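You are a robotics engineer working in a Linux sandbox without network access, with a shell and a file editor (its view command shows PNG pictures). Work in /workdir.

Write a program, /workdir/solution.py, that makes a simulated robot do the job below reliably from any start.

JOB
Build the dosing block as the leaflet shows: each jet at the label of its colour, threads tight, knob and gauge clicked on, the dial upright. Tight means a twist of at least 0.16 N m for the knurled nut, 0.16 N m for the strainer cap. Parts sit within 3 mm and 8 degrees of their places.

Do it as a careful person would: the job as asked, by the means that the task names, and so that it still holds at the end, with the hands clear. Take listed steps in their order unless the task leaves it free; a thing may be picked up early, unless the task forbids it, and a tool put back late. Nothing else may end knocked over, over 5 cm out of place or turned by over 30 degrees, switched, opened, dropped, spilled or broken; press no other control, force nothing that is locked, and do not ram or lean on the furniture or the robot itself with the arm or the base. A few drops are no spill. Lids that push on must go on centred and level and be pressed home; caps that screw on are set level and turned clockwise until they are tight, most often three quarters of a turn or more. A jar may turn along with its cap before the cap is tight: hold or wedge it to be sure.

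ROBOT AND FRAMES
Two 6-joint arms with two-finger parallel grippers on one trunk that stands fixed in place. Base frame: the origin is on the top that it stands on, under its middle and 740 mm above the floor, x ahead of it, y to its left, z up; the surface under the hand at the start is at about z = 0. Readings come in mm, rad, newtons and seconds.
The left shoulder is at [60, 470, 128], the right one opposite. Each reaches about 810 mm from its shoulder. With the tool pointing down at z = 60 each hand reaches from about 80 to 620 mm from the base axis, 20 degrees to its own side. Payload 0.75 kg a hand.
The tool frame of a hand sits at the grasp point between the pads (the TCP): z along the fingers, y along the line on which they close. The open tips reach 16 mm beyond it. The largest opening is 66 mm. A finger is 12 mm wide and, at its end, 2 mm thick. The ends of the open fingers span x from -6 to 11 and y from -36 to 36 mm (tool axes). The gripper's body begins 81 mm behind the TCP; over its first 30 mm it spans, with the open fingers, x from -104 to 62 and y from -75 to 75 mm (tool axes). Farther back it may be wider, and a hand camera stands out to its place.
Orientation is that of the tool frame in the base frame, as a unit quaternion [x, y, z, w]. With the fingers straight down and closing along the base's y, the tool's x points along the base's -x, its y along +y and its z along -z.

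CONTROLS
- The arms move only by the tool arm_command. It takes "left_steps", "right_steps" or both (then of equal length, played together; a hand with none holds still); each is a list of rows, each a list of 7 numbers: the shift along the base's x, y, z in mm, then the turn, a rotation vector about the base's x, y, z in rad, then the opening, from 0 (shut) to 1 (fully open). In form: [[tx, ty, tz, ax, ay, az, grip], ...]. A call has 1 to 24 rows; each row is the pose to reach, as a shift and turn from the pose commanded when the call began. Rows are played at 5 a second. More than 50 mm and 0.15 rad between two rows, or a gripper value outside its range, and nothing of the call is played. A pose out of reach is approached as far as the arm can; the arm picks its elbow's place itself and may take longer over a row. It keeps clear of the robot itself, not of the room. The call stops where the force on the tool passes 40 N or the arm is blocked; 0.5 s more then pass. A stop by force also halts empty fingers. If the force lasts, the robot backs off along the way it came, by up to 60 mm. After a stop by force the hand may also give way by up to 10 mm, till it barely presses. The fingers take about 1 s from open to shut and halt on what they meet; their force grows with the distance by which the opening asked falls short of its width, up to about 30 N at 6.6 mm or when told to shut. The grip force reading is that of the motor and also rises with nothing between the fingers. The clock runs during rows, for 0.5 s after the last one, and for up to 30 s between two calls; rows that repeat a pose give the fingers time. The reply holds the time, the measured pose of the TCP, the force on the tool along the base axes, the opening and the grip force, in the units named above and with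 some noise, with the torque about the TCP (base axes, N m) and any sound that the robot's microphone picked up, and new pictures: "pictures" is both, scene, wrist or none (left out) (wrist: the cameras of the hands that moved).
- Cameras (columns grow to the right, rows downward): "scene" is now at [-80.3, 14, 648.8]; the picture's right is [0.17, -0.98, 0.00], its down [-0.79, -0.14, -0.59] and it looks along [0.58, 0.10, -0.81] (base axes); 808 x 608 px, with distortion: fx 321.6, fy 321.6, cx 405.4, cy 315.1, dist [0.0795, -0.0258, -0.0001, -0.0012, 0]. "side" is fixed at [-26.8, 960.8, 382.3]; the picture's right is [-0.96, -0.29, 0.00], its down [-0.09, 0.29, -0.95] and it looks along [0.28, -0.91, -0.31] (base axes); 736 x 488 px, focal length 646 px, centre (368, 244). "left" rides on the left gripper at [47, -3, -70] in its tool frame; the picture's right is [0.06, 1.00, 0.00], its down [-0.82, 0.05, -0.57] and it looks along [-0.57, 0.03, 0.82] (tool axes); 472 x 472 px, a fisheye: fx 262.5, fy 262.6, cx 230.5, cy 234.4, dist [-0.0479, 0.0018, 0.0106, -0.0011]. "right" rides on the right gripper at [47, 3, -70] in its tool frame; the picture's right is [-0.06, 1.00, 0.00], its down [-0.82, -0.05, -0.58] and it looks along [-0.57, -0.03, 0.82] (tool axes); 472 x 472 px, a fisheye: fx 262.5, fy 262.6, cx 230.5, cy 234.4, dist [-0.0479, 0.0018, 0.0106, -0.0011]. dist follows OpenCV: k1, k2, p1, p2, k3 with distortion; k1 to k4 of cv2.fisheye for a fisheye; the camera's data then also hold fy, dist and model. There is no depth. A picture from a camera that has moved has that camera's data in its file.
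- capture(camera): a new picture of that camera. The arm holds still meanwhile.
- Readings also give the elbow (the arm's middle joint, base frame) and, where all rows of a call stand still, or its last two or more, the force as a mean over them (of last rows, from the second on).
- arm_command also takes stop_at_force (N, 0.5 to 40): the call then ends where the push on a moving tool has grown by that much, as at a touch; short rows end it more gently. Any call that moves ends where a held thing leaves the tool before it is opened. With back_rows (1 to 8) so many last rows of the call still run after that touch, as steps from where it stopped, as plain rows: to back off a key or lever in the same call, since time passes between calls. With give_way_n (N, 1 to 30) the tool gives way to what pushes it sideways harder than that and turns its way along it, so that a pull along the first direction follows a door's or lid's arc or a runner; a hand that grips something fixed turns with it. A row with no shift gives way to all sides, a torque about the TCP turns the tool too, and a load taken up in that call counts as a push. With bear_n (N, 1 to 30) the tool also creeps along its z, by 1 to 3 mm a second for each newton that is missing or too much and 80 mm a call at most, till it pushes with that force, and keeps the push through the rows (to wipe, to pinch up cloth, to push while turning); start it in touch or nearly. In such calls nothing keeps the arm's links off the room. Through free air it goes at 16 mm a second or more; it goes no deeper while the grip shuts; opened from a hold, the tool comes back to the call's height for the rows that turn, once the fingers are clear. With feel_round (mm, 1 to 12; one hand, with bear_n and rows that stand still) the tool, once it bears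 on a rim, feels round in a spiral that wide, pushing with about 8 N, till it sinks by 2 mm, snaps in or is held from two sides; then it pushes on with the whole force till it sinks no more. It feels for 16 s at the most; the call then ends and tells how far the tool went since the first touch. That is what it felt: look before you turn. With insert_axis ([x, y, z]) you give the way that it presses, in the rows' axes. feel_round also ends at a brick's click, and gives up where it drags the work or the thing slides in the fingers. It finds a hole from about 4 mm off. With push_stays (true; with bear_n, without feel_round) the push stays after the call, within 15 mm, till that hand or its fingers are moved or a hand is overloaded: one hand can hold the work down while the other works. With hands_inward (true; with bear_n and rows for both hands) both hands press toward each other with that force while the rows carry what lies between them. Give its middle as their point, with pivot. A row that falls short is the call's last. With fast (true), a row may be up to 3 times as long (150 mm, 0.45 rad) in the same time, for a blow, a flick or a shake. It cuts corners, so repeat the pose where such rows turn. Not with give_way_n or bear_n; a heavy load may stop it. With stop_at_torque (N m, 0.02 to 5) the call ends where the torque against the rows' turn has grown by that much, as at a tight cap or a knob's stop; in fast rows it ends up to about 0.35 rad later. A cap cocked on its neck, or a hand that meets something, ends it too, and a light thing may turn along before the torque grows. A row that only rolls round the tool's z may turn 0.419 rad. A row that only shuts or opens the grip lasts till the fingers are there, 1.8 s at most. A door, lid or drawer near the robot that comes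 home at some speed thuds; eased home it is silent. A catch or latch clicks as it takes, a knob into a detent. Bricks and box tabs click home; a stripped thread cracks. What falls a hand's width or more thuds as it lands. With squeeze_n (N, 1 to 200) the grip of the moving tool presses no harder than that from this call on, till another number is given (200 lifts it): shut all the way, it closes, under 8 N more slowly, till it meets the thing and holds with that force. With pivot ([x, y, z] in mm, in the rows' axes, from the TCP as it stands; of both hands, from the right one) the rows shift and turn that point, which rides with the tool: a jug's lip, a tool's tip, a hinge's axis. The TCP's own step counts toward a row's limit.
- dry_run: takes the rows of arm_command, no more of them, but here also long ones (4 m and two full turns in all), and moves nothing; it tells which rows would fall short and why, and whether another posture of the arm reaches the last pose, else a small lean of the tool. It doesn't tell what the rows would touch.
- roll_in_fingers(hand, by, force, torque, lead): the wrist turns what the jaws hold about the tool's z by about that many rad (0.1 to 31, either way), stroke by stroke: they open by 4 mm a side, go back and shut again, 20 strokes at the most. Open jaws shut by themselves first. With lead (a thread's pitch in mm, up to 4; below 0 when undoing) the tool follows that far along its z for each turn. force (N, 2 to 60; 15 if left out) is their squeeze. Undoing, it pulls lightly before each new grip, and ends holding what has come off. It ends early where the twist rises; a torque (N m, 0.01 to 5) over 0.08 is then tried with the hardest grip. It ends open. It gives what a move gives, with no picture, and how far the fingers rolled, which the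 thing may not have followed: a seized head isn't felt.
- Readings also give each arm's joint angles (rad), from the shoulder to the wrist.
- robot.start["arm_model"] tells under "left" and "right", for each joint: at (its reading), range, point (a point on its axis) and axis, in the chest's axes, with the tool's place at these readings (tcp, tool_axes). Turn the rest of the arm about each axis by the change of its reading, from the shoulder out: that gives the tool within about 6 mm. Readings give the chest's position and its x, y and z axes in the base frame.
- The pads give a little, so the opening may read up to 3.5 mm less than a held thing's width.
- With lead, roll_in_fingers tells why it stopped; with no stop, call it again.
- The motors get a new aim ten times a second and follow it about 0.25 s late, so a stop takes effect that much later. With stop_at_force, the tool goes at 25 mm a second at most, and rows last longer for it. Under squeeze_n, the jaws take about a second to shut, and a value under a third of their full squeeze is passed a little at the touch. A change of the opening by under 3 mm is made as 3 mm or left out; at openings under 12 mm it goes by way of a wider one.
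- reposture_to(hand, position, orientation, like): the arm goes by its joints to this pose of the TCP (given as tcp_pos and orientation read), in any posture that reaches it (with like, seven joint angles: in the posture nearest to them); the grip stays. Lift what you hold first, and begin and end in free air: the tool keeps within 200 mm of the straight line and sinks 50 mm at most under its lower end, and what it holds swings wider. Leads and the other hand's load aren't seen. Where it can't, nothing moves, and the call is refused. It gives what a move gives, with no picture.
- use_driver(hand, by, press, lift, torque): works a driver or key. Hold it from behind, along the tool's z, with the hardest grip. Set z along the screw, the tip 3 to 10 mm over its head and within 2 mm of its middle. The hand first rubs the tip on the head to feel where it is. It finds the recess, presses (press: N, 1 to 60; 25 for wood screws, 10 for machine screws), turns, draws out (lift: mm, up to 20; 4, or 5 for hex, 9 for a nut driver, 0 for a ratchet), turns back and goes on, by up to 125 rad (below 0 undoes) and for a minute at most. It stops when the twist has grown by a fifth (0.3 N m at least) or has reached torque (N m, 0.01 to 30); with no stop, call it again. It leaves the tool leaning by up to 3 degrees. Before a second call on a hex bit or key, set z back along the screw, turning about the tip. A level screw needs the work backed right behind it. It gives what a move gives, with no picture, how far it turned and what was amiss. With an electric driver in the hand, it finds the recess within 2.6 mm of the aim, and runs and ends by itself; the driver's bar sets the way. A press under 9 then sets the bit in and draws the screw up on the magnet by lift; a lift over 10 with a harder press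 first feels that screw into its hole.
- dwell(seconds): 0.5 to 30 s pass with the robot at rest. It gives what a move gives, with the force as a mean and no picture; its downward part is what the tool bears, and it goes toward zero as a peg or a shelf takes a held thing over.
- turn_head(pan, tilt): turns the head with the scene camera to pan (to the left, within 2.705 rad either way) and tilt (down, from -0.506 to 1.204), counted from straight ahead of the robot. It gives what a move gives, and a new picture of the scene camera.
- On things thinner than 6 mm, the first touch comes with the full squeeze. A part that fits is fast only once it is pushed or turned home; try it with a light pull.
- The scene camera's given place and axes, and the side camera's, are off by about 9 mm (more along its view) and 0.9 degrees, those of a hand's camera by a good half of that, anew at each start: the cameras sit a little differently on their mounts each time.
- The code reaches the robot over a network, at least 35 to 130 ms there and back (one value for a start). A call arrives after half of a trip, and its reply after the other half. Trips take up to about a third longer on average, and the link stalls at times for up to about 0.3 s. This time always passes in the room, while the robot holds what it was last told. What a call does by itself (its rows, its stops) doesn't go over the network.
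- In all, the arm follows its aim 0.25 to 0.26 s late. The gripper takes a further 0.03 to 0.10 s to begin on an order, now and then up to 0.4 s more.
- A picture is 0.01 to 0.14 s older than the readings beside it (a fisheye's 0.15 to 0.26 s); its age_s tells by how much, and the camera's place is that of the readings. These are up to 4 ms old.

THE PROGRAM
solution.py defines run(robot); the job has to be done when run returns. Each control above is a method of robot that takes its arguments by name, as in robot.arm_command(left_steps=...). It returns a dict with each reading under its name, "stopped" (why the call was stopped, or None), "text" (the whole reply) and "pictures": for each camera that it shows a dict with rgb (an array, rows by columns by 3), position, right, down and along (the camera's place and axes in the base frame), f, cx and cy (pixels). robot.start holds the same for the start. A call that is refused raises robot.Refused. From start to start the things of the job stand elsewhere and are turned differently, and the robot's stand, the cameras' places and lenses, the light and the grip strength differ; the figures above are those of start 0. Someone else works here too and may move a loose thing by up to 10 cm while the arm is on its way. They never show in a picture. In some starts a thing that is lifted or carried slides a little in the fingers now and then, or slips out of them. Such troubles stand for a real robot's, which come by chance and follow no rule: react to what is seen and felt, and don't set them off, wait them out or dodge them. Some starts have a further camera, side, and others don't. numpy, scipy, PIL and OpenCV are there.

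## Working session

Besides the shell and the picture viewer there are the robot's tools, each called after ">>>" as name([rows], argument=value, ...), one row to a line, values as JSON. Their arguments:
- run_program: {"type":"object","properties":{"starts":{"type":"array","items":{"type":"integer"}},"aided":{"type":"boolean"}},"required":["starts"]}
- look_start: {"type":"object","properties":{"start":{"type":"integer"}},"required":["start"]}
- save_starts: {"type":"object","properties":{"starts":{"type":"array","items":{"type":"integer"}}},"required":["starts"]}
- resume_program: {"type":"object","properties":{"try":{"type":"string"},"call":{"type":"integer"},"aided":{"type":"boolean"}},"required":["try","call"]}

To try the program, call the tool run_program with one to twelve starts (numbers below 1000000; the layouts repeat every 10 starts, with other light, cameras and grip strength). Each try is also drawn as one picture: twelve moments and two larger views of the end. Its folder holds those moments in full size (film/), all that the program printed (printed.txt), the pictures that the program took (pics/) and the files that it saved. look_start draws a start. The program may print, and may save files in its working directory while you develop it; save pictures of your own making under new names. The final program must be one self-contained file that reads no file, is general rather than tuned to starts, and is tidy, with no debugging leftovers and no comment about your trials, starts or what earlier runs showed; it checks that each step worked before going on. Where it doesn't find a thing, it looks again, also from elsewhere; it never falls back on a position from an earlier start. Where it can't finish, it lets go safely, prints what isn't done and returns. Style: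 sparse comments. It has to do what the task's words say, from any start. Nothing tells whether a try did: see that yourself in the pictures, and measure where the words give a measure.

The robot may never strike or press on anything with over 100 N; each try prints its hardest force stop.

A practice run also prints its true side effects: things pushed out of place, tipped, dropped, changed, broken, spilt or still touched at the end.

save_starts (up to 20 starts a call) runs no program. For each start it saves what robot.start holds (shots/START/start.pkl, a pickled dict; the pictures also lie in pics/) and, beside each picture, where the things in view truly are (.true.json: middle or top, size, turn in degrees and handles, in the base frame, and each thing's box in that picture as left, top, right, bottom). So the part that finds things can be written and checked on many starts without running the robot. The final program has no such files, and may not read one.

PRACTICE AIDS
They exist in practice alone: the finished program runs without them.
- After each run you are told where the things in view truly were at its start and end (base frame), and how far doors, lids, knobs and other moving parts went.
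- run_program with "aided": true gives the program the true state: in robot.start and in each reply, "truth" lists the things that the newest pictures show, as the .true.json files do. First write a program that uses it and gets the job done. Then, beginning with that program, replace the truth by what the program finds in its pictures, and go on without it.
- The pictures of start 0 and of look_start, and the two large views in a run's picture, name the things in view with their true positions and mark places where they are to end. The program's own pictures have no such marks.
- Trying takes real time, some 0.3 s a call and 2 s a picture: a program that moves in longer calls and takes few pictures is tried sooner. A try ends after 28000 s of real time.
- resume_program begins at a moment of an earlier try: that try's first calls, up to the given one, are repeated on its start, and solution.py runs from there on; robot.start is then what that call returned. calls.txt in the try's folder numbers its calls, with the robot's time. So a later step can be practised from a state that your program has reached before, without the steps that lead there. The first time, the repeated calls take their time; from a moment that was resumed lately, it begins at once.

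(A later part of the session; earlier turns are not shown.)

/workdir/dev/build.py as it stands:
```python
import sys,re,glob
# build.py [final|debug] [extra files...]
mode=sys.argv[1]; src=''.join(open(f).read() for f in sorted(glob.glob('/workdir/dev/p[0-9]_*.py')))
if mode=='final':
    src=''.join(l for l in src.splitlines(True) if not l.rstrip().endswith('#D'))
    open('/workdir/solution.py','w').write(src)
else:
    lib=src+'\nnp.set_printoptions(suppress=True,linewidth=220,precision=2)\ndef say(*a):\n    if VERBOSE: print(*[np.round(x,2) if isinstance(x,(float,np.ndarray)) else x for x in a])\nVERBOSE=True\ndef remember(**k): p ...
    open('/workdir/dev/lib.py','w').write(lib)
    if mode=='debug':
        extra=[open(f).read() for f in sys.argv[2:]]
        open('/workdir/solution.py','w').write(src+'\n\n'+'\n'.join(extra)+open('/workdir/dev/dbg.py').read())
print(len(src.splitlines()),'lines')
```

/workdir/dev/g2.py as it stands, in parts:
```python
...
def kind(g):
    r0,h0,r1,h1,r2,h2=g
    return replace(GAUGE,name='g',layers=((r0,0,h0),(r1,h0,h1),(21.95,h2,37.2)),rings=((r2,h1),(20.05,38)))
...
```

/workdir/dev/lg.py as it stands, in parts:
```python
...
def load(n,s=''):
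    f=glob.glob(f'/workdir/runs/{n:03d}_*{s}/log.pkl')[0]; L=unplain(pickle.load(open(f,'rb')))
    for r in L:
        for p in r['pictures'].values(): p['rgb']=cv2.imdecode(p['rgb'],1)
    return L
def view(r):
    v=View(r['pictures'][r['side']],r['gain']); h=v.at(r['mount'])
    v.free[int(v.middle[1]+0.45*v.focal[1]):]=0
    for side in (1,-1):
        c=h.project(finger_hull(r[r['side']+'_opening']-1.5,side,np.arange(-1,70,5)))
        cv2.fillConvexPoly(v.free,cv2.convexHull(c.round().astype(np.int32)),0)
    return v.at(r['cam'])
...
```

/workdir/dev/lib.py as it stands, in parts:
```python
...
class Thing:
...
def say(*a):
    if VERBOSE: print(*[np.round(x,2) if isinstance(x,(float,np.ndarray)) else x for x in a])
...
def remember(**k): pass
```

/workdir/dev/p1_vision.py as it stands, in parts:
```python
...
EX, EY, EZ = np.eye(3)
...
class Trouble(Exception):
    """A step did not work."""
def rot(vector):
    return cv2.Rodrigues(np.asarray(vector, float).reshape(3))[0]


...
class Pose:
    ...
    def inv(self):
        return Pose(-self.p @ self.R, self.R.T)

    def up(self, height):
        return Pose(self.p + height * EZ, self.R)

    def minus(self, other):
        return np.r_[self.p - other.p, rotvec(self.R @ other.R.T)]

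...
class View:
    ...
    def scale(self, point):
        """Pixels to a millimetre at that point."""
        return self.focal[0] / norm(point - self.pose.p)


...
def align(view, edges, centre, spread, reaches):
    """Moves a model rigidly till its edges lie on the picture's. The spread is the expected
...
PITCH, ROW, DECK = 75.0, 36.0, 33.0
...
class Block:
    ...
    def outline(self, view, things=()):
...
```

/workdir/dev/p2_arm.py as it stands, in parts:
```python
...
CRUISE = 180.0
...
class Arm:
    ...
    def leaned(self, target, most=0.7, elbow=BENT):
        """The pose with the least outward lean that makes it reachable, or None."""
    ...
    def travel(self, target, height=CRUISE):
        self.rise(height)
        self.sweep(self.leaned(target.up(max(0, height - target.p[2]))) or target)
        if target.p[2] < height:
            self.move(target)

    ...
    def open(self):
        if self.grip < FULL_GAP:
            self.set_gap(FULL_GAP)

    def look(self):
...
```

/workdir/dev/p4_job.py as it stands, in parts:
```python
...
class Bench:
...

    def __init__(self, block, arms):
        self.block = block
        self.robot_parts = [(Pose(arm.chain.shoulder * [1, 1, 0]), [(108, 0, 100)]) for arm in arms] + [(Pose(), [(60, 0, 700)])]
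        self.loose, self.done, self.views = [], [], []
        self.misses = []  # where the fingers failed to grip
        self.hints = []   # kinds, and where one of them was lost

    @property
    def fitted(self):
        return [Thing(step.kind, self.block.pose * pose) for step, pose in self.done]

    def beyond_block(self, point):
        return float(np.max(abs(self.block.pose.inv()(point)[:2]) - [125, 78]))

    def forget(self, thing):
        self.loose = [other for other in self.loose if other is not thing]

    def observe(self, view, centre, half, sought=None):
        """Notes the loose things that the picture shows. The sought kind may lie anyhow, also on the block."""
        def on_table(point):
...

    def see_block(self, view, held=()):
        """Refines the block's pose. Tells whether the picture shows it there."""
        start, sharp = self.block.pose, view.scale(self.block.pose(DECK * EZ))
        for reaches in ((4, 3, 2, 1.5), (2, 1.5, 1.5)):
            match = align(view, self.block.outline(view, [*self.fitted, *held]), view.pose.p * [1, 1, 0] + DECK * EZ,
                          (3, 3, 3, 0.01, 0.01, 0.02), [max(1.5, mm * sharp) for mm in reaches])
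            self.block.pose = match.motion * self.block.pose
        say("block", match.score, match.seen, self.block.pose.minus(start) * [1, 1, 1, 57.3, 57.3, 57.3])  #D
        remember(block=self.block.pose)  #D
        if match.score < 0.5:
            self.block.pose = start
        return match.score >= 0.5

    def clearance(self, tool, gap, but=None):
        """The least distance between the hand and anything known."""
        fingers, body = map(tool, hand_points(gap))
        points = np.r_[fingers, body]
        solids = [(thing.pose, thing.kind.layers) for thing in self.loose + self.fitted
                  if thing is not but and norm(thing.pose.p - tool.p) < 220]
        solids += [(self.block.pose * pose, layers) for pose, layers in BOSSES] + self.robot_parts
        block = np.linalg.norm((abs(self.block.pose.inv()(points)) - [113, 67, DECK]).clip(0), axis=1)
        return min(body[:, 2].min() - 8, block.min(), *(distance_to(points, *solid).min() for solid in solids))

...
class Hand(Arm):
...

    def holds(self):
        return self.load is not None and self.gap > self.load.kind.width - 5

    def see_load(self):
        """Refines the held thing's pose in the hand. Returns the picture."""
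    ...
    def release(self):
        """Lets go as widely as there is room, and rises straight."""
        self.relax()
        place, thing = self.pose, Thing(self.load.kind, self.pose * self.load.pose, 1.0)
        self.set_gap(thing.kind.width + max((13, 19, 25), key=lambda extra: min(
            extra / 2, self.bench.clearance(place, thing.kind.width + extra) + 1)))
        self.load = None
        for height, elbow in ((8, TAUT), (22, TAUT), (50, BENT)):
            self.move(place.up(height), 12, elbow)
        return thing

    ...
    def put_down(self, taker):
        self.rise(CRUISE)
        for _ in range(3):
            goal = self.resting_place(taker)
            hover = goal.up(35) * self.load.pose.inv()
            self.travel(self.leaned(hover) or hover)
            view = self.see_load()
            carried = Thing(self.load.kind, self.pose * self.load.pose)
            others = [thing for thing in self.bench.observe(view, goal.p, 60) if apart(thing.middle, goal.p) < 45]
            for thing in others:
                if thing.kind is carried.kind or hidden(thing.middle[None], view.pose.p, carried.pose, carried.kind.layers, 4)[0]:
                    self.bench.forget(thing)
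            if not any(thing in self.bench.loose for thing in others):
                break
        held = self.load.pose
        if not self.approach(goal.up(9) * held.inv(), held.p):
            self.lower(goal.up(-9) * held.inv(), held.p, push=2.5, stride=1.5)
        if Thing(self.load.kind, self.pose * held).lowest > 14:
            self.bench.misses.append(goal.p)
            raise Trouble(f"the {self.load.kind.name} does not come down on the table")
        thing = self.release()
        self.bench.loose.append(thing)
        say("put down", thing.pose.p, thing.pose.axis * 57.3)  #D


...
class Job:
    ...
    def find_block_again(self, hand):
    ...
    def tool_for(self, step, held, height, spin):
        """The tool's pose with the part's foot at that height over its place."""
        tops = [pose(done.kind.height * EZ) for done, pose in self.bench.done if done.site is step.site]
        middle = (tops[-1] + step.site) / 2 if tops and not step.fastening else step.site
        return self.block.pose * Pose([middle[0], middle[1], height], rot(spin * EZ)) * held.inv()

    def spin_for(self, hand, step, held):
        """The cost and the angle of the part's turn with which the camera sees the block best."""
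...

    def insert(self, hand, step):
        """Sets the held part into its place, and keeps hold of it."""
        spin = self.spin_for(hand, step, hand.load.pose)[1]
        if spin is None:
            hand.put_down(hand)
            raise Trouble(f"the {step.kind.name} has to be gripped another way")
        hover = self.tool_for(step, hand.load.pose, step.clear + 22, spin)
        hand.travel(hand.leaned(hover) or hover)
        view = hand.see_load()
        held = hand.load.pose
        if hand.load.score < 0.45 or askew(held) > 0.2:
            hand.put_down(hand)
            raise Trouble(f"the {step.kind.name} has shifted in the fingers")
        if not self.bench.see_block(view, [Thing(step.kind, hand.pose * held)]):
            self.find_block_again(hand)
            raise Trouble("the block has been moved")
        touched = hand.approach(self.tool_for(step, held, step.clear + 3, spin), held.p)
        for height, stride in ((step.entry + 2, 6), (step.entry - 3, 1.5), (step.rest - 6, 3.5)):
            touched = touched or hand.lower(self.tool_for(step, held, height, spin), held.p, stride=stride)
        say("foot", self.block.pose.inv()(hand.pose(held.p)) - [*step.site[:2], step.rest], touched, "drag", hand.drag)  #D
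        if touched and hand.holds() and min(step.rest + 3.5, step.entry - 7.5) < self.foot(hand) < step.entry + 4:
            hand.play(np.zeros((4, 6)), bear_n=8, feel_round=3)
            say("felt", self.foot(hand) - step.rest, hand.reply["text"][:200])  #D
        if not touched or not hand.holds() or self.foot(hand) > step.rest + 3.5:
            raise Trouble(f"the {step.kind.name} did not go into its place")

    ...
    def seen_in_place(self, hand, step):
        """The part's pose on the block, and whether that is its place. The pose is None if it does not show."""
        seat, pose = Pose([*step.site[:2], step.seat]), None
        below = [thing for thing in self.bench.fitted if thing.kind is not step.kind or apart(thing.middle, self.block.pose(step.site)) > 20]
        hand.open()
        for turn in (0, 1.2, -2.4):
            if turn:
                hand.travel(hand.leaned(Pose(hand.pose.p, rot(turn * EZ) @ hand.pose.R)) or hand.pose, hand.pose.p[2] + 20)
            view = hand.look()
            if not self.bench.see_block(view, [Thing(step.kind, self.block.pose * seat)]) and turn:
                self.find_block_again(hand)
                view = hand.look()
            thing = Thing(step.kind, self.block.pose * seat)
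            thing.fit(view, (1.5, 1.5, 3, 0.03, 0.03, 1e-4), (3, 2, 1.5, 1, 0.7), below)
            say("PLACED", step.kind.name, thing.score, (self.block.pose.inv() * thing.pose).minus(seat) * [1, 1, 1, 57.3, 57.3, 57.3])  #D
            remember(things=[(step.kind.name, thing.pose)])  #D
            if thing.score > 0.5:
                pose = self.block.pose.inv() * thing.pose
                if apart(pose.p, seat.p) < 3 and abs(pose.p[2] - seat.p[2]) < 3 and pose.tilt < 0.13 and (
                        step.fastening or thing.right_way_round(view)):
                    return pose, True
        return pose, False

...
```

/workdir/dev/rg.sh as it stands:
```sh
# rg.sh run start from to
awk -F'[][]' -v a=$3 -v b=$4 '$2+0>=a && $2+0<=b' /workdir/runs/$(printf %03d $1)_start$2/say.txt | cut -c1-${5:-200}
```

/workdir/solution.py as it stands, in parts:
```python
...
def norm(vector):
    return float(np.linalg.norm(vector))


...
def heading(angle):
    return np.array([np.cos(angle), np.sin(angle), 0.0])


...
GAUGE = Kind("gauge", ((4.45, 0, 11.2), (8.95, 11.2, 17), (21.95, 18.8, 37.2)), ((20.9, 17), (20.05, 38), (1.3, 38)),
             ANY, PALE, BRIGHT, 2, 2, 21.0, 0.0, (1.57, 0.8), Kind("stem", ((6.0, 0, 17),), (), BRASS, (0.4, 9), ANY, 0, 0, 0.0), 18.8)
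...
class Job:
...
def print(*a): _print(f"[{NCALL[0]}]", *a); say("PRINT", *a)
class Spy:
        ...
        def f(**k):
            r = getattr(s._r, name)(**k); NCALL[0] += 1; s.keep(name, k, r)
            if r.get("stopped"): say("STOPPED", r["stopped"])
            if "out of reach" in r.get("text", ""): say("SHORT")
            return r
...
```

```bash
cd /workdir/dev; python - <<'E'
s=open('p4_job.py').read()
old=s[s.index("    def see_block(self, view, held=()):"):s.index("    def clearance(self")]
new='''    def match_block(self, view, held=()):
        """The block's pose as the picture shows it, or None if it is not about where it was."""
        block, sharp = copy.copy(self.block), view.scale(self.block.pose(DECK * EZ))
        for reaches in ((4, 3, 2, 1.5), (2, 1.5, 1.5)):
            match = align(view, block.outline(view, [*self.fitted, *held]), view.pose.p * [1, 1, 0] + DECK * EZ,
                          (3, 3, 3, 0.01, 0.01, 0.02), [max(1.5, mm * sharp) for mm in reaches])
            block.pose = match.motion * block.pose
        say("block", match.score, match.seen, block.pose.minus(self.block.pose) * [1, 1, 1, 57.3, 57.3, 57.3], view.pose.p[2])  #D
        remember(block=block.pose)  #D
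        return block.pose if match.score >= 0.5 else None

    def see_block(self, view, held=()):
        """Refines the block's pose. Tells whether the picture shows it there."""
        pose = self.match_block(view, held)
        self.block.pose = pose or self.block.pose
        return pose is not None

'''
s=s.replace(old,new)
old=s[s.index("    def insert(self, hand, step):"):s.index("        view = hand.see_load()\n        held = hand.load.pose\n        if hand.load.score < 0.45")]
new='''    def hover_for(self, hand, step):
        """The angle of the held part's turn, and the tool's pose with the part over its place."""
        spin = self.spin_for(hand, step, hand.load.pose)[1]
        if spin is None:
            hand.put_down(hand)
            raise Trouble(f"the {step.kind.name} has to be gripped another way")
        return spin, self.tool_for(step, hand.load.pose, step.clear + 22, spin)

    def insert(self, hand, step):
        """Sets the held part into its place, and keeps hold of it."""
        spin, hover = self.hover_for(hand, step)
        hand.travel(hover.up(max(0, CRUISE - hover.p[2])))
        if not self.bench.match_block(hand.look(), [hand.carried]):
            self.find_block_again(hand)
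            spin, hover = self.hover_for(hand, step)
        hand.travel(hover)
'''
s=s.replace(old,new)
s=s.replace("if not self.bench.see_block(view, [Thing(step.kind, hand.pose * held)]):","if not self.bench.see_block(view, [hand.carried]):")
s=s.replace('''    def holds(self):''','''    @property
    def carried(self):
        return Thing(self.load.kind, self.pose * self.load.pose, 1.0)

    def holds(self):''')
s=s.replace("place, thing = self.pose, Thing(self.load.kind, self.pose * self.load.pose, 1.0)","place, thing = self.pose, self.carried")
s=s.replace('''            carried = Thing(self.load.kind, self.pose * self.load.pose)
''','''            carried = self.carried
''')
s=s.replace("if Thing(self.load.kind, self.pose * held).lowest > 14:","if self.carried.lowest > 14:")
s=s.replace("self.travel(self.leaned(hover) or hover)","self.travel(hover)")
s=s.replace("hand.travel(hand.leaned(Pose(hand.pose.p, rot(turn * EZ) @ hand.pose.R)) or hand.pose, hand.pose.p[2] + 20)","hand.travel(hand.leaned(Pose(hand.pose.p, rot(turn * EZ) @ hand.pose.R)) or hand.pose, hand.pose.p[2] + 20)")
s=s.replace('''            hover = goal.up(35) * self.load.pose.inv()
            self.travel(hover)''','''            self.travel(goal.up(35) * self.load.pose.inv())''')
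open('p4_job.py','w').write(s)
E
grep -n "def travel" -A6 p2_arm.py; grep -n "^class Block" -A22 p1_vision.py; grep -n "^def find_block" -A22 p1_vision.py
```

```text
185:    def travel(self, target, height=CRUISE):
186-        self.rise(height)
187-        self.sweep(self.leaned(target.up(max(0, height - target.p[2]))) or target)
188-        if target.p[2] < height:
189-            self.move(target)
190-
191-    def park(self):
322:class Block:
323-    def __init__(self, pose, colours):
324-        self.pose, self.colours = pose, colours
325-        parts = [rectangle(p, (31, 7.2), 4, LABEL_TONES[c]) for p, c in zip(LABELS, colours)]
326-        for port in (*PORTS, STRAINER_PORT):
327-            parts += [circle(port, 10.5, LIGHTER), circle(port, 14.5, -LIGHTER)]
328-        parts += [circle(SOCKET, 5.6, (0.7, 0.3, -0.2), 16), circle(SOCKET, 10.7, OFF_BRASS),
329-                  circle(SPINDLE, 11.0, OFF_BRASS), rectangle((DECK - 2.1) * EZ, (111.9, 65.8), 6)]
330-        self.edges = Edges.join(parts)
331-
332-    def outline(self, view, things=()):
333-        edges = self.edges.moved(self.pose)
334-        covered = np.zeros(len(edges.points), bool)
335-        for pose, layers in BOSSES:
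336-            covered |= hidden(edges.points, view.pose.p, self.pose * pose, layers, -0.4)
337-        for thing in things:
338-            covered |= hidden(edges.points, view.pose.p, thing.pose, thing.kind.layers, 1.5)
339-        return edges.only(~covered)
340-
341-    def white_balance(self, view):
342-        points = self.pose([[x, y, DECK] for x in (-45, -38, -30, 30, 38, 45) for y in (-50, -35, -20, 25, 40, 55)])
343-        grey = np.median(view.colours(points[view.sees(points)]), 0) / BLOCK_TINT
344-        return grey.mean() / grey
367:def find_block(view, centre, half, things=(), colours=None):
368-    """The block as this picture shows it, and how well it matches."""
369-    results = []
370-    for block in label_rows(view, centre, half):
371-        if colours in (None, block.colours):
372-            sharp = view.scale(block.pose.p)
373-            reaches = [max(1.5, mm * sharp) for mm in (9, 9, 7, 5, 3, 2, 1.2, 1.2)]
374-            tilt = 0.06 if view.fisheye else 0.015
375-            match = align(view, block.outline(view, things), block.pose.p, (8, 8, 10, tilt, tilt, 0.06), reaches)
376-            block.pose = match.motion * block.pose
377-            results.append((match.score * min(1, match.seen / 0.3), block))
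378-    return max(results, key=lambda entry: entry[0], default=(0.0, None))
```

```bash
cd /workdir/dev; cat > xm.py <<'E'
SAVE=True
LOUD=1
_insert=Job.insert
ST={}
def insert(self,hand,step):
    rng=ST.setdefault('rng',np.random.default_rng(int(abs(hand.joints[0])*1e5)))
    todo=ST.setdefault('todo',set(rng.choice(16,4,replace=False).tolist())|{15})
    n=len(self.bench.done)
    if n in todo:
        todo.discard(n); d=heading(rng.uniform(0,6.3))*rng.choice([12,40,75,100]); a=rng.uniform(-.4,.4)
        p=self.block.pose; ST['true']=p
        q=Pose(p.p+d,rot(a*EZ)@p.R); self.block.pose=q
        if self.spin_for(hand,step,hand.load.pose)[1] is None: self.block.pose=Pose(p.p-d,rot(a*EZ)@p.R)
        if self.spin_for(hand,step,hand.load.pose)[1] is None: self.block.pose=p
        print('SHIFT',n,round(norm(d)),round(a,2))
    if step.kind is GAUGE and 'dial' not in ST:
        ST['dial']=rng.choice([-.5,-.2,.12,.3,.8]); print('DIAL',ST['dial']); f=self.spin_for
        def g(h,s,held):
            c,sp=f(h,s,held); return c,(None if sp is None else sp+ST['dial'])
        self.spin_for=g
        try: return _insert(self,hand,step)
        finally: del self.spin_for
    return _insert(self,hand,step)
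Job.insert=insert
E
python build.py debug xm.py; python -c "import ast;ast.parse(open('/workdir/solution.py').read())"
```

```text
1832 lines
```

>>> run_program(starts=[41,43,1031,54,55,56], aided=true)

```text
start 41: the program ran to its end; ended at 2421 s after 1712 calls; force stops 0; side effects: none; picture: runs/031_start41/film.png
truly, at the start (base frame, mm): dosing block middle [376.0, 101.0, 30.0], turned -95.0 degrees; check valve middle [405.0, 417.0, 17.0], turned -90.0 degrees; green jet middle [330.0, 293.0, 13.0], turned -90.0 degrees; hose tail middle [237.0, 403.0, 26.0], turned -178.0 degrees; check valve middle [405.0, 355.0, 17.0], turned -90.0 degrees; blue jet middle [305.0, 441.0, 13.0], turned -155.0 degrees; hose tail middle [283.0, 337.0, 26.0], turned 102.0 degrees; check valve middle [405.0, 293.0, 17.0], turned -90.0 degrees; red jet middle [282.0, 381.0, 13.0], turned 159.0 degrees; hose tail middle [225.0, 318.0, 26.0], turned 86.0 degrees; mesh strainer middle [330.0, -115.0, 24.0], turned -90.0 degrees; knurled nut middle [405.0, -107.0, 23.0], turned -90.0 degrees; knurled nut middle [405.0, -175.0, 23.0], turned -90.0 degrees; knurled nut middle [405.0, -243.0, 23.0], turned -90.0 degrees; strainer cap middle [339.0, -180.0, 26.0], turned -19.0 degrees; flow knob middle [185.0, -113.0, 11.0], turned 101.0 degrees
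truly, at the end (base frame, mm): dosing block middle [376.0, 101.0, 30.0], turned -95.0 degrees; check valve middle [406.0, 23.0, 59.0], turned -139.0 degrees; green jet middle [418.0, 173.0, 74.0], turned -5.0 degrees; hose tail middle [412.0, 98.0, 94.0], turned -171.0 degrees; check valve middle [412.0, 98.0, 59.0], turned -76.0 degrees; blue jet middle [412.0, 98.0, 74.0], turned -86.0 degrees; hose tail middle [419.0, 173.0, 94.0], turned 170.0 degrees; check valve middle [418.0, 173.0, 59.0], turned -21.0 degrees; red jet middle [406.0, 23.0, 74.0], turned 152.0 degrees; hose tail middle [407.0, 23.0, 94.0], turned 57.0 degrees; mesh strainer middle [346.0, 178.0, 58.0], turned 163.0 degrees; knurled nut middle [418.0, 173.0, 71.0], turned 21.0 degrees; knurled nut middle [405.0, 23.0, 71.0], turned 65.0 degrees; knurled nut middle [412.0, 98.0, 71.0], turned -9.0 degrees; strainer cap middle [346.0, 179.0, 68.0], turned -72.0 degrees; flow knob middle [224.0, 89.0, 11.0], turned 136.0 degrees
[153] SHIFT 2 100 0.05
[231] SHIFT 4 75 0.18
[310] SHIFT 6 100 -0.12
[630] SHIFT 10 40 -0.38
[1165] the strainer cap is fast, but the pictures do not confirm its place
[1212] DIAL -0.5
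[1362] SHIFT 15 100 -0.1
[1381] attempt 1: the flow knob did not go into its place
[1397] attempt 2: the flow knob did not go into its place
[1447] attempt 3: the flow knob did not go into its place
[1464] attempt 4: the flow knob did not go into its place
[1516] attempt 5: the flow knob did not go into its place
[1533] attempt 6: the flow knob did not go into its place
[1580] attempt 7: the flow knob did not go into its place
[1598] attempt 8: the flow knob did not go into its place
[1697] the flow knob was pressed home, but no click was heard
[1708] the flow knob is fast, but the pictures do not confirm its place
[1712] calls 1712 real 2059 cpu 159 sim 2420.5

start 43: the program ran to its end; ended at 2229 s after 1604 calls; force stops 0; side effects: none; picture: runs/031_start43/film.png
truly, at the start (base frame, mm): dosing block middle [357.0, 150.0, 30.0], turned -85.0 degrees; check valve middle [405.0, 467.0, 17.0], turned -90.0 degrees; green jet middle [330.0, 343.0, 13.0], turned -90.0 degrees; hose tail middle [278.0, 457.0, 26.0], turned 103.0 degrees; check valve middle [405.0, 405.0, 17.0], turned -90.0 degrees; blue jet middle [330.0, 467.0, 13.0], turned -90.0 degrees; hose tail middle [176.0, 299.0, 22.0], turned 102.0 degrees; check valve middle [405.0, 343.0, 17.0], turned -90.0 degrees; red jet middle [327.0, 426.0, 13.0], turned -134.0 degrees; hose tail middle [287.0, 356.0, 26.0], turned 25.0 degrees; mesh strainer middle [330.0, -65.0, 24.0], turned -90.0 degrees; knurled nut middle [405.0, -57.0, 23.0], turned -90.0 degrees; knurled nut middle [405.0, -125.0, 23.0], turned -90.0 degrees; knurled nut middle [405.0, -193.0, 23.0], turned -90.0 degrees; strainer cap middle [345.0, -254.0, 22.0], turned 130.0 degrees; flow knob middle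 [173.0, -22.0, 11.0], turned 9.0 degrees
truly, at the end (base frame, mm): dosing block middle [357.0, 150.0, 30.0], turned -85.0 degrees; check valve middle [386.0, 228.0, 59.0], turned -37.0 degrees; green jet middle [386.0, 228.0, 74.0], turned -3.0 degrees; hose tail middle [401.0, 79.0, 94.0], turned 62.0 degrees; check valve middle [400.0, 79.0, 59.0], turned -115.0 degrees; blue jet middle [394.0, 154.0, 74.0], turned -88.0 degrees; hose tail middle [387.0, 228.0, 94.0], turned -164.0 degrees; check valve middle [394.0, 154.0, 59.0], turned -71.0 degrees; red jet middle [400.0, 79.0, 74.0], turned -160.0 degrees; hose tail middle [394.0, 154.0, 94.0], turned 58.0 degrees; mesh strainer middle [315.0, 222.0, 58.0], turned 80.0 degrees; knurled nut middle [400.0, 79.0, 71.0], turned 7.0 degrees; knurled nut middle [393.0, 154.0, 71.0], turned 150.0 degrees; knurled nut middle [386.0, 228.0, 71.0], turned 72.0 degrees; strainer cap middle [315.0, 222.0, 64.0], turned 127.0 degrees; flow knob middle [175.0, 131.0, 11.0], turned 43.0 degrees
[188] SHIFT 3 75 -0.3
[354] SHIFT 7 12 0.25
[1112] SHIFT 14 40 -0.3
[1112] DIAL 0.3
[1221] SHIFT 15 12 -0.01
[1238] attempt 1: the flow knob did not go into its place
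[1254] attempt 2: the flow knob did not go into its place
[1305] attempt 3: the flow knob did not go into its place
[1319] attempt 4: the flow knob did not go into its place
[1370] attempt 5: the flow knob did not go into its place
[1384] attempt 6: the flow knob did not go into its place
[1433] attempt 7: the flow knob did not go into its place
[1448] attempt 8: the flow knob did not go into its place
[1497] attempt 9: the flow knob did not go into its place
[1510] attempt 10: the flow knob did not go into its place
[1562] attempt 11: the flow knob did not go into its place
[1576] attempt 12: the flow knob did not go into its place
[1576] not done: flow knob
[1604] calls 1604 real 1868 cpu 119 sim 2228.7

start 1031: the program ran to its end; ended at 1972 s after 1387 calls; force stops 0; side effects: none; picture: runs/031_start1031/film.png
truly, at the start (base frame, mm): dosing block middle [376.0, 101.0, 30.0], turned -95.0 degrees; check valve middle [405.0, 417.0, 17.0], turned -90.0 degrees; green jet middle [330.0, 293.0, 13.0], turned -90.0 degrees; hose tail middle [237.0, 403.0, 26.0], turned -178.0 degrees; check valve middle [405.0, 355.0, 17.0], turned -90.0 degrees; blue jet middle [305.0, 441.0, 13.0], turned -155.0 degrees; hose tail middle [283.0, 337.0, 26.0], turned 102.0 degrees; check valve middle [405.0, 293.0, 17.0], turned -90.0 degrees; red jet middle [282.0, 381.0, 13.0], turned 159.0 degrees; hose tail middle [225.0, 318.0, 26.0], turned 86.0 degrees; mesh strainer middle [330.0, -115.0, 24.0], turned -90.0 degrees; knurled nut middle [405.0, -107.0, 23.0], turned -90.0 degrees; knurled nut middle [405.0, -175.0, 23.0], turned -90.0 degrees; knurled nut middle [405.0, -243.0, 23.0], turned -90.0 degrees; strainer cap middle [339.0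, -180.0, 26.0], turned -19.0 degrees; flow knob middle [185.0, -113.0, 11.0], turned 101.0 degrees
truly, at the end (base frame, mm): dosing block middle [376.0, 101.0, 30.0], turned -95.0 degrees; check valve middle [406.0, 23.0, 59.0], turned -155.0 degrees; green jet middle [418.0, 172.0, 74.0], turned -5.0 degrees; hose tail middle [412.0, 97.0, 94.0], turned 165.0 degrees; check valve middle [412.0, 98.0, 59.0], turned -109.0 degrees; blue jet middle [412.0, 97.0, 74.0], turned -108.0 degrees; hose tail middle [418.0, 173.0, 94.0], turned 170.0 degrees; check valve middle [418.0, 172.0, 59.0], turned -21.0 degrees; red jet middle [406.0, 23.0, 74.0], turned 157.0 degrees; hose tail middle [406.0, 23.0, 94.0], turned 65.0 degrees; mesh strainer middle [347.0, 179.0, 58.0], turned 94.0 degrees; knurled nut middle [412.0, 98.0, 71.0], turned 145.0 degrees; knurled nut middle [406.0, 23.0, 71.0], turned -73.0 degrees; knurled nut middle [418.0, 173.0, 71.0], turned 63.0 degrees; strainer cap middle [347.0, 179.0, 64.0], turned -90.0 degrees; flow knob middle [340.0, 104.0, 49.0], turned 109.0 degrees
[184] SHIFT 3 40 -0.07
[228] SHIFT 4 75 -0.31
[284] SHIFT 5 40 0.08
[1167] SHIFT 14 40 0.33
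[1167] DIAL 0.8
[1281] attempt 1: the fingers missed the flow knob
[1300] SHIFT 15 40 -0.16
[1334] attempt 2: the flow knob has shifted in the fingers
[1387] calls 1387 real 1642 cpu 117 sim 1972.4

start 54: the program ran to its end; ended at 2359 s after 1684 calls; force stops 0; side effects: none; picture: runs/031_start54/film.png
truly, at the start (base frame, mm): dosing block middle [281.0, 112.0, 30.0], turned -3.0 degrees; check valve middle [405.0, 417.0, 17.0], turned -90.0 degrees; green jet middle [330.0, 293.0, 13.0], turned -90.0 degrees; hose tail middle [240.0, 398.0, 26.0], turned -37.0 degrees; check valve middle [405.0, 355.0, 17.0], turned -90.0 degrees; blue jet middle [316.0, 421.0, 13.0], turned -38.0 degrees; hose tail middle [171.0, 253.0, 22.0], turned 124.0 degrees; check valve middle [405.0, 293.0, 17.0], turned -90.0 degrees; red jet middle [299.0, 330.0, 13.0], turned -50.0 degrees; hose tail middle [180.0, 347.0, 22.0], turned 78.0 degrees; mesh strainer middle [330.0, -115.0, 24.0], turned -90.0 degrees; knurled nut middle [405.0, -107.0, 23.0], turned -90.0 degrees; knurled nut middle [405.0, -175.0, 23.0], turned -90.0 degrees; knurled nut middle [405.0, -243.0, 23.0], turned -90.0 degrees; strainer cap middle [345.0, -226.0, 26.0], turned -172.0 degrees; flow knob middle [233.0, -164.0, 15.0], turned -93.0 degrees
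truly, at the end (base frame, mm): dosing block middle [281.0, 112.0, 30.0], turned -4.0 degrees; check valve middle [284.0, 148.0, 59.0], turned -3.0 degrees; green jet middle [209.0, 152.0, 74.0], turned 101.0 degrees; hose tail middle [358.0, 143.0, 94.0], turned 5.0 degrees; check valve middle [209.0, 153.0, 59.0], turned 86.0 degrees; blue jet middle [284.0, 147.0, 74.0], turned 48.0 degrees; hose tail middle [210.0, 152.0, 94.0], turned -14.0 degrees; check valve middle [358.0, 143.0, 59.0], turned -32.0 degrees; red jet middle [358.0, 143.0, 74.0], turned 7.0 degrees; hose tail middle [284.0, 147.0, 94.0], turned -120.0 degrees; mesh strainer middle [204.0, 81.0, 58.0], turned -153.0 degrees; knurled nut middle [209.0, 153.0, 71.0], turned 148.0 degrees; knurled nut middle [358.0, 144.0, 71.0], turned 50.0 degrees; knurled nut middle [284.0, 148.0, 71.0], turned -114.0 degrees; strainer cap middle [204.0, 81.0, 64.0], turned 132.0 degrees; flow knob middle [280.0, -25.0, 11.0], turned 21.0 degrees
[150] SHIFT 2 75 0.01
[192] SHIFT 3 12 0.08
[923] SHIFT 12 40 0.29
[1148] SHIFT 14 12 -0.0
[1148] DIAL -0.5
[1292] SHIFT 15 12 0.01
[1306] attempt 1: the flow knob did not go into its place
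[1323] attempt 2: the flow knob did not go into its place
[1377] attempt 3: the flow knob did not go into its place
[1394] attempt 4: the flow knob did not go into its place
[1445] attempt 5: the flow knob did not go into its place
[1461] attempt 6: the flow knob did not go into its place
[1511] attempt 7: the flow knob did not go into its place
[1527] attempt 8: the flow knob did not go into its place
[1576] attempt 9: the flow knob did not go into its place
[1593] attempt 10: the flow knob did not go into its place
[1642] attempt 11: the flow knob did not go into its place
[1659] attempt 12: the flow knob did not go into its place
[1659] not done: flow knob
[1684] calls 1684 real 2069 cpu 124 sim 2359.4

start 55: the program ran to its end; ended at 1972 s after 1381 calls; force stops 0; side effects: none; picture: runs/031_start55/film.png
truly, at the start (base frame, mm): dosing block middle [331.0, 98.0, 30.0], turned -173.0 degrees; check valve middle [404.0, 466.0, 17.0], turned -90.0 degrees; green jet middle [328.0, 343.0, 13.0], turned -90.0 degrees; hose tail middle [254.0, 482.0, 26.0], turned 21.0 degrees; check valve middle [404.0, 404.0, 17.0], turned -91.0 degrees; blue jet middle [330.0, 486.0, 13.0], turned -172.0 degrees; hose tail middle [165.0, 349.0, 22.0], turned 52.0 degrees; check valve middle [403.0, 342.0, 17.0], turned -91.0 degrees; red jet middle [292.0, 398.0, 13.0], turned 37.0 degrees; hose tail middle [248.0, 400.0, 26.0], turned -24.0 degrees; mesh strainer middle [330.0, -65.0, 24.0], turned -90.0 degrees; knurled nut middle [405.0, -57.0, 23.0], turned -90.0 degrees; knurled nut middle [405.0, -125.0, 23.0], turned -90.0 degrees; knurled nut middle [405.0, -193.0, 23.0], turned -90.0 degrees; strainer cap middle [289.0, -262.0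, 22.0], turned 105.0 degrees; flow knob middle [175.0, -97.0, 11.0], turned 57.0 degrees
truly, at the end (base frame, mm): dosing block middle [331.0, 99.0, 30.0], turned -173.0 degrees; check valve middle [335.0, 63.0, 59.0], turned -174.0 degrees; green jet middle [409.0, 73.0, 74.0], turned -96.0 degrees; hose tail middle [261.0, 54.0, 94.0], turned -121.0 degrees; check valve middle [409.0, 73.0, 59.0], turned -112.0 degrees; blue jet middle [336.0, 63.0, 74.0], turned -154.0 degrees; hose tail middle [409.0, 74.0, 94.0], turned -135.0 degrees; check valve middle [261.0, 54.0, 59.0], turned 145.0 degrees; red jet middle [260.0, 54.0, 74.0], turned -90.0 degrees; hose tail middle [336.0, 63.0, 94.0], turned -93.0 degrees; mesh strainer middle [401.0, 144.0, 58.0], turned 37.0 degrees; knurled nut middle [335.0, 63.0, 71.0], turned -10.0 degrees; knurled nut middle [261.0, 54.0, 71.0], turned -62.0 degrees; knurled nut middle [409.0, 73.0, 71.0], turned 2.0 degrees; strainer cap middle [400.0, 144.0, 64.0], turned -148.0 degrees; flow knob middle [326.0, 135.0, 49.0], turned -101.0 degrees
[150] SHIFT 2 75 0.39
[394] SHIFT 6 40 0.22
[1237] SHIFT 14 75 0.26
[1237] DIAL 0.3
[1341] SHIFT 15 12 -0.02
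[1381] calls 1381 real 1631 cpu 115 sim 1971.9

start 56: the program ran to its end; ended at 1803 s after 1340 calls; force stops 0; side effects: none; picture: runs/031_start56/film.png
truly, at the start (base frame, mm): dosing block middle [273.0, 91.0, 30.0], turned 177.0 degrees; check valve middle [405.0, 417.0, 17.0], turned -90.0 degrees; green jet middle [330.0, 293.0, 13.0], turned -90.0 degrees; hose tail middle [271.0, 383.0, 26.0], turned -166.0 degrees; check valve middle [405.0, 355.0, 17.0], turned -90.0 degrees; blue jet middle [277.0, 481.0, 9.0], turned 145.0 degrees; hose tail middle [180.0, 309.0, 22.0], turned -112.0 degrees; check valve middle [405.0, 293.0, 17.0], turned -90.0 degrees; red jet middle [310.0, 356.0, 13.0], turned 167.0 degrees; hose tail middle [232.0, 292.0, 26.0], turned -143.0 degrees; mesh strainer middle [330.0, -115.0, 24.0], turned -90.0 degrees; knurled nut middle [405.0, -107.0, 23.0], turned -90.0 degrees; knurled nut middle [405.0, -175.0, 23.0], turned -90.0 degrees; knurled nut middle [405.0, -243.0, 23.0], turned -90.0 degrees; strainer cap middle [330.0, -225.0, 26.0], turned -90.0 degrees; flow knob middle [163.0, -161.0, 11.0], turned 164.0 degrees
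truly, at the end (base frame, mm): dosing block middle [273.0, 93.0, 30.0], turned 178.0 degrees; check valve middle [197.0, 60.0, 59.0], turned 132.0 degrees; green jet middle [346.0, 54.0, 74.0], turned -102.0 degrees; hose tail middle [197.0, 60.0, 94.0], turned 73.0 degrees; check valve middle [346.0, 55.0, 59.0], turned -121.0 degrees; blue jet middle [272.0, 58.0, 74.0], turned 41.0 degrees; hose tail middle [347.0, 54.0, 94.0], turned -100.0 degrees; check valve middle [272.0, 57.0, 59.0], turned -154.0 degrees; red jet middle [197.0, 60.0, 74.0], turned 61.0 degrees; hose tail middle [272.0, 58.0, 94.0], turned 171.0 degrees; mesh strainer middle [349.0, 126.0, 58.0], turned 12.0 degrees; knurled nut middle [346.0, 55.0, 71.0], turned -69.0 degrees; knurled nut middle [271.0, 57.0, 71.0], turned -55.0 degrees; knurled nut middle [196.0, 60.0, 71.0], turned -100.0 degrees; strainer cap middle [349.0, 127.0, 64.0], turned 20.0 degrees; flow knob middle [274.0, 129.0, 49.0], turned -34.0 degrees
[232] SHIFT 4 12 -0.11
[276] SHIFT 5 75 0.01
[368] SHIFT 7 75 -0.16
[1014] SHIFT 13 40 -0.39
[1151] DIAL 0.3
[1249] attempt 1: the fingers missed the flow knob
[1302] SHIFT 15 12 -0.37
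[1340] calls 1340 real 1468 cpu 107 sim 1802.6
```

```bash
cd /workdir/dev; bash rg.sh 31 43 1200 1260 190 | grep -v "  lower" | head -40; echo; bash rg.sh 31 54 1285 1325 190 | head -20
```

```text
[1201] STOPPED stopped in row 1 (left hand): the torque grew by the amount asked; the commanded pose is now the measured one
[1209] block 0.95 0.63 [-0.23 -0.35  0.16  0.05 -0.01 -0.04] 187.9
[1209] PLACED gauge 0.94 [ 0.05  1.22  0.08  1.59 -0.34 -0.12]
[1209] checkpoint 15
[1213]  observed [('flow knob', 175, -26, 13, 0.91, 0.0)]
[1214] seen flow knob [174.64 -25.78   1.97] 0.79 0.91 -0.0
[1220] gripped 32.8 [ 1.86 -0.53 22.8 ] short -0.22
[1221] PRINT SHIFT 15 12 -0.01
[1224] block 0.59 0.98 [-2.74 -1.29 -0.3   0.13 -0.17  0.73] 241.88
[1227] held [0.74, 0.75, 0.36, 0.76, 0.48, 0.52, 0.65, 0.42, 0.47] [ 2.12  0.05 23.85] moved [ 0.26  0.05  1.05  0.11  0.38 -0.  ] axis [  0.15   0.11 -57.3 ]
[1227] block 0.66 0.83 [-3.05 -1.25 -0.07  0.79 -0.04  0.73] 172.49
[1237] foot [ 1.25  0.07 10.48] True drag 1.1
[1238] felt 8.79 time_s: 1811.1
[1238] PRINT attempt 1: the flow knob did not go into its place
[1243] block 0.57 1.0 [ 0.03 -0.09 -0.52 -0.45 -0.06  0.02] 250.91
[1246] held [0.56, 0.25, 0.32, 0.28, 0.57, 0.67, 0.56, 0.27, 0.41] [ 1.79 -0.12 22.66] moved [-0.33 -0.17 -1.19  0.93  0.71  0.  ] axis [ -0.55   1.04 -57.29]
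[1246] block 0.61 0.83 [ 0.52 -1.57 -3.79 -0.69 -0.09  0.01] 172.75
[1253] foot [ 0.3   0.09 13.72] True drag 3.6
[1254] felt 12.81 time_s: 1842.0
[1254] PRINT attempt 2: the flow knob did not go into its place
[1258] spot [167.5 113.    1. ] [0. 0. 1.] -1.17

[1285] seen flow knob [145.24 -70.62   2.55] 0.48 0.94 -0.0
[1291] gripped 33.0 [ 2.31  0.05 23.09] short 0.09
[1292] PRINT SHIFT 15 12 0.01
[1295] block 0.57 1.0 [-1.05 -3.14 -1.01  0.05 -0.23 -0.8 ] 267.49
[1298] held [0.79, 0.29, 0.3, 0.22, 0.81, 0.82, 0.6, 0.52, 0.51] [ 1.36  0.   22.75] moved [-0.94  0.   -0.34  0.14  0.05  0.  ] axis [  0.23   0.14 -57.3 ]
[1298] block 0.6 0.87 [-1.34 -3.12 -0.77  0.3  -0.22 -0.83] 180.59
[1305] foot [-0.15 -0.77 11.71] True drag 1.8
[1306] felt 8.37 time_s: 1795.3
[1306] PRINT attempt 1: the flow knob did not go into its place
[1311] block 0.58 1.0 [ 0.17  0.15 -0.02 -0.21 -0.05  0.06] 262.29
[1314] held [0.6, 0.57, 0.33, 0.23, 0.6, 0.7, 0.61, 0.49, 0.43] [ 1.8  -0.31 20.57] moved [ 0.44 -0.31 -2.18 -0.18  0.85 -0.  ] axis [ -0.63  -0.04 -57.3 ]
[1314] block 0.57 0.86 [ 0.34  0.29 -0.06 -0.18 -0.15  0.01] 179.43
[1322] foot [ 0.26  0.18 10.77] True drag 3.5
[1323] felt 8.58 time_s: 1826.8
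[1323] PRINT attempt 2: the flow knob did not go into its place
```

```bash
cd /workdir/dev; bash rg.sh 31 41 1085 1170 150 | grep -v "  lower" | head -70
```

```text
[1087] held [0.75, 0.32, 0.32, 0.63, 0.77, 0.38, 0.55, 0.3, 0.38] [ 0.86  0.05 30.99] moved [ 0.74  0.05 -1.34  0.04  0.7   0.  ] axis [ -0.31   0.04 
[1087] block 0.94 0.81 [-0.06  0.26 -0.19 -0.13  0.24  0.12] 204.99
[1104] foot [0.36 0.51 1.1 ] True drag 4.1
[1104] checkpoint 13
[1117]  turn 0.9 0.02 [-3.2  2.8 -2.4] 50.36 [-0.84 -0.68]
[1118]  turn 1.8 0.03 [-6.2  6.2 -0.2] 50.88 [-0.98 -0.69]
[1119]  turn 2.7 -0.01 [-3.7  4.7 -0.4] 51.69 [-0.89 -0.72]
[1120]  turn 3.6 -0.03 [-6.1  7.  -1.4] 53.11 [-0.97 -0.86]
[1121]  turn 4.5 -0.04 [-2.2  1.7  0.9] 52.76 [-0.53 -0.92]
[1122]  turn 5.09 -0.03 [ 0.2 -1.7  2.3] 52.59 [-0.04 -0.7 ]
[1132]  turn 5.97 0.17 [-12.1   8.2   8.3] 52.3 [-1.71  0.08]
[1133]  nudge 1.65 0.18 [-14.7  10.3   8.6] 52.31
[1134]  nudge 1.63 0.23 [-14.4  10.3   6.4] 52.31
[1135]  nudge 1.6 0.19 [-14.7  10.5   6.2] 52.32
[1136]  nudge 1.58 0.18 [-13.6  10.1   5.8] 52.32
[1137]  nudge 1.55 0.17 [-16.4  13.2   2.1] 52.32
[1138]  nudge 1.52 0.18 [-14.6  11.    6.1] 52.22
[1139]  nudge 1.5 0.24 [-15.   11.3   8.1] 52.43
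[1140]  nudge 1.5 0.19 [-14.6  11.7   8.8] 52.43
[1141]  nudge 1.47 0.2 [-15.1  11.7   8.2] 52.43
[1142]  nudge 1.44 0.19 [-14.8  11.3   8.3] 52.46
[1143]  nudge 1.42 0.21 [-13.3   9.8   9.6] 52.46
[1144]  nudge 1.4 0.21 [-12.6   9.8   9.9] 52.36
[1145]  nudge 1.37 0.2 [-13.2   9.1   9.6] 52.27
[1146]  nudge 1.34 0.17 [-15.   12.6   7.8] 52.27
[1147]  nudge 1.33 0.3 [-14.4  10.5  11.2] 52.27
[1148]  nudge 1.32 0.25 [-13.3   9.7  10.4] 52.27
[1148] tight 0.3 0.25 0.0 turned 6.32 foot 52.27
[1157] block 0.87 0.78 [-0.08 -0.02  0.5  -0.06  0.02 -0.21] 207.74
[1157] PLACED strainer cap 0.81 [ 0.38 -0.09  5.12  0.58  0.16 -0.  ]
[1161] block 0.99 0.53 [ 0.01 -0.07 -0.5   0.11 -0.47  0.03] 208.35
[1161] PLACED strainer cap 0.86 [ 0.11 -0.1   5.62 -0.14  0.27 -0.  ]
[1165] block 0.88 0.5 [ 0.54 -0.24 -0.3  -0.29  0.2  -0.39] 204.95
[1165] PLACED strainer cap 0.77 [ 0.56 -1.15  6.33 -0.03  0.17  0.  ]
[1165] PRINT the strainer cap is fast, but the pictures do not confirm its place
[1165] checkpoint 14
```

```bash
cd /workdir/dev; cat cl.py | head -12; python cl.py 31 41 1100-1133 | cut -c1-200; cat /workdir/runs/029_start4*/say.txt /workdir/runs/031_start{1031,55,56}/say.txt | awk '/\] block /{print $3}' | sort -n | awk '{a[NR]=$1} END{for(i=1;i<=40;i++) printf "%s ",a[i]; print "n",NR, a[int(NR/10)], a[int(NR/2)]}'
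```

```text
import pickle,sys,glob
import numpy as np
from scipy.spatial.transform import Rotation
np.set_printoptions(suppress=True,linewidth=200)
d=glob.glob(f'/workdir/runs/{int(sys.argv[1]):03d}_start{sys.argv[2]}')[0]
L=pickle.load(open(d+'/log.pkl','rb'))
for a in sys.argv[3:]:
  lo,hi=map(int,a.split('-'))
  for r in L:
    if lo<=r['n']<=hi and 'left_tcp_pos' in r and r['call']!='start':
        s='right' if 'right_steps' in r['args'] else 'left'
        st=r['args'].get(s+'_steps',[[0]*7]); ax=Rotation.from_quat(r[s+'_orientation']).as_matrix()[:,2]
1100 l 1 [ 0  1 -4] p [346 177  87] ax [ 0.  0. -1.] q [ 0.8  0.2  1.7 -0.   1.2 -2.2] gap 36.6 F [0 0 3]  
1101 l 1 [ 0  0 -4] p [348 177  83] ax [ 0.  0. -1.] q [ 0.8  0.3  1.7 -0.   1.2 -2.2] gap 36.6 F [ 0 -1  4]  
1102 l 1 [-1  0 -4] p [347 177  80] ax [ 0.  0. -1.] q [ 0.8  0.3  1.7 -0.   1.1 -2.2] gap 36.6 F [ 1 -2  4]  
1103 l 1 [-1 -1 -4] p [347 176  78] ax [ 0.  0. -1.] q [ 0.8  0.3  1.7 -0.   1.1 -2.2] gap 36.6 F [ 2 -1  9]  
1104 l 1 [ 0  0 -4] p [347 176  78] ax [ 0.  0. -1.] q [ 0.8  0.3  1.7 -0.   1.1 -2.2] gap 36.6 F [ 1 -2 16]  
1105 l 1 [0 0 2] p [347 176  78] ax [ 0.  0. -1.] q [ 0.8  0.3  1.7 -0.   1.1 -2.2] gap 36.6 F [ 3 -2 12]  
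1106 l 1 [0 0 2] p [347 176  78] ax [ 0.  0. -1.] q [ 0.8  0.3  1.7 -0.   1.1 -2.2] gap 36.6 F [ 1 -1 10]  
1107 l 1 [0 0 1] p [347 176  78] ax [ 0.  0. -1.] q [ 0.8  0.3  1.7 -0.   1.1 -2.2] gap 36.6 F [0 0 6]  
1108 l 1 [0 0 1] p [347 176  78] ax [ 0.  0. -1.] q [ 0.8  0.3  1.7 -0.   1.1 -2.2] gap 36.6 F [0 0 2]  
1109 l 3 [0 0 0] p [346 177  78] ax [ 0.  0. -1.] q [ 0.8  0.3  1.7 -0.   1.1 -2.2] gap 54.5 F [-1  2  1]  
1110 l 10 [ 1 -1  1] p [346 177  76] ax [-0. -0. -1.] q [ 0.8  0.3  1.7  0.   1.1 -0.8] gap 54.5 F [ 1 -2  0]  
1111 l 10 [1 0 3] p [348 177  75] ax [ 0. -0. -1.] q [ 0.8  0.3  1.7 -0.   1.1  0.6] gap 54.5 F [ 3 -2 -2]  
1112 l 10 [ 0 -1  3] p [346 178  76] ax [ 0.  0. -1.] q [ 0.8  0.3  1.7 -0.   1.1  2. ] gap 54.5 F [ 1  0 -3]  
1113 l 4 [ 1 -2  2] p [346 178  77] ax [ 0.  0. -1.] q [ 0.8  0.3  1.7 -0.   1.1  2.6] gap 54.5 F [ 0  1 -4]  
1114 l 1 [ 1 -1  2] p [347 177  78] ax [ 0.  0. -1.] q [ 0.8  0.3  1.7 -0.   1.1  2.6] gap 54.5 F [-1  2 -5]  
1115 l 1 [ 1 -1  1] p [347 176  79] ax [ 0.  0. -1.] q [ 0.8  0.3  1.7 -0.   1.1  2.6] gap 54.5 F [ 2 -1 -2]  
1116 l 3 [0 0 0] p [347 176  80] ax [ 0.  0. -1.] q [ 0.8  0.3  1.7 -0.   1.1  2.6] gap 36.3 F [ 1 -1  0]  
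1117 l 7 [ 0  0 -1] p [347 176  81] ax [ 0.  0. -1.] q [ 0.8  0.3  1.7 -0.   1.2  1.7] gap 36.3 F [-3  3 -2]  
1118 l 7 [ 0  0 -1] p [347 176  82] ax [ 0.  0. -1.] q [ 0.8  0.3  1.7 -0.   1.2  0.8] gap 36.3 F [-6  6  0]  
1119 l 7 [ 0  0 -1] p [348 176  83] ax [ 0.  0. -1.] q [ 0.8  0.3  1.7 -0.   1.2 -0.2] gap 36.3 F [-4  5  0]  
1120 l 7 [ 0  0 -1] p [349 175  84] ax [ 0.  0. -1.] q [ 0.8  0.3  1.7 -0.   1.2 -1.1] gap 36.3 F [-6  7 -1]  
1121 l 7 [ 0  0 -1] p [350 174  84] ax [ 0.  0. -1.] q [ 0.8  0.3  1.7 -0.   1.2 -2. ] gap 36.3 F [-2  2  1]  
1122 l 5 [ 0  0 -1] p [350 173  84] ax [ 0.  0. -1.] q [ 0.8  0.3  1.7 -0.   1.2 -2.5] gap 36.3 F [ 0 -2  2]  
1123 l 3 [0 0 0] p [350 173  83] ax [ 0.  0. -1.] q [ 0.8  0.3  1.7 -0.   1.2 -2.5] gap 54.5 F [-1  1  2]  
1124 l 10 [0 0 0] p [350 171  83] ax [ 0. -0. -1.] q [ 0.8  0.3  1.7 -0.   1.1 -1.2] gap 54.5 F [ 1 -2  2]  
1125 l 10 [0 1 0] p [350 173  81] ax [ 0. -0. -1.] q [ 0.8  0.3  1.7 -0.   1.1  0.2] gap 54.5 F [-1  0 -1]  
1126 l 10 [0 0 2] p [350 175  83] ax [ 0.  0. -1.] q [ 0.8  0.3  1.7 -0.   1.2  1.6] gap 54.5 F [-5  7 -1]  
1127 l 7 [ 0 -1  0] p [349 174  83] ax [ 0.  0. -1.] q [ 0.8  0.3  1.7 -0.   1.2  2.6] gap 54.5 F [-3  4 -1]  
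1128 l 1 [ 1 -1  0] p [349 174  83] ax [ 0.  0. -1.] q [ 0.8  0.3  1.7 -0.   1.2  2.6] gap 54.5 F [-5  4  0]  
1129 l 1 [ 1 -1  0] p [349 174  83] ax [ 0.  0. -1.] q [ 0.8  0.3  1.7 -0.   1.2  2.6] gap 54.5 F [-6  6 -1]  
1130 l 1 [ 1 -1  0] p [350 173  84] ax [ 0.  0. -1.] q [ 0.8  0.3  1.7 -0.   1.2  2.6] gap 54.5 F [-7  7 -1]  
1131 l 3 [0 0 0] p [348 171  83] ax [ 0.  0. -1.] q [ 0.8  0.3  1.7 -0.   1.2  2.6] gap 36.3 F [-8  7  0]  
1132 l 7 [0 0 0] p [342 170  83] ax [-0.  0. -1.] q [ 0.8  0.3  1.7 -0.   1.2  1.7] gap 34.7 F [-12   8   8]  
1133 l 1 [0 0 0] p [342 170  83] ax [ 0.  0. -1.] q [ 0.8  0.3  1.7 -0.   1.2  1.7] gap 34.7 F [-15  10   9]  
0.05 0.05 0.06 0.07 0.07 0.08 0.08 0.09 0.09 0.09 0.1 0.1 0.1 0.11 0.11 0.11 0.15 0.15 0.2 0.74 0.76 0.76 0.77 0.77 0.77 0.77 0.78 0.78 0.79 0.79 0.79 0.79 0.79 0.79 0.8 0.8 0.8 0.81 0.81 0.81 n 446 0.82 0.89
```

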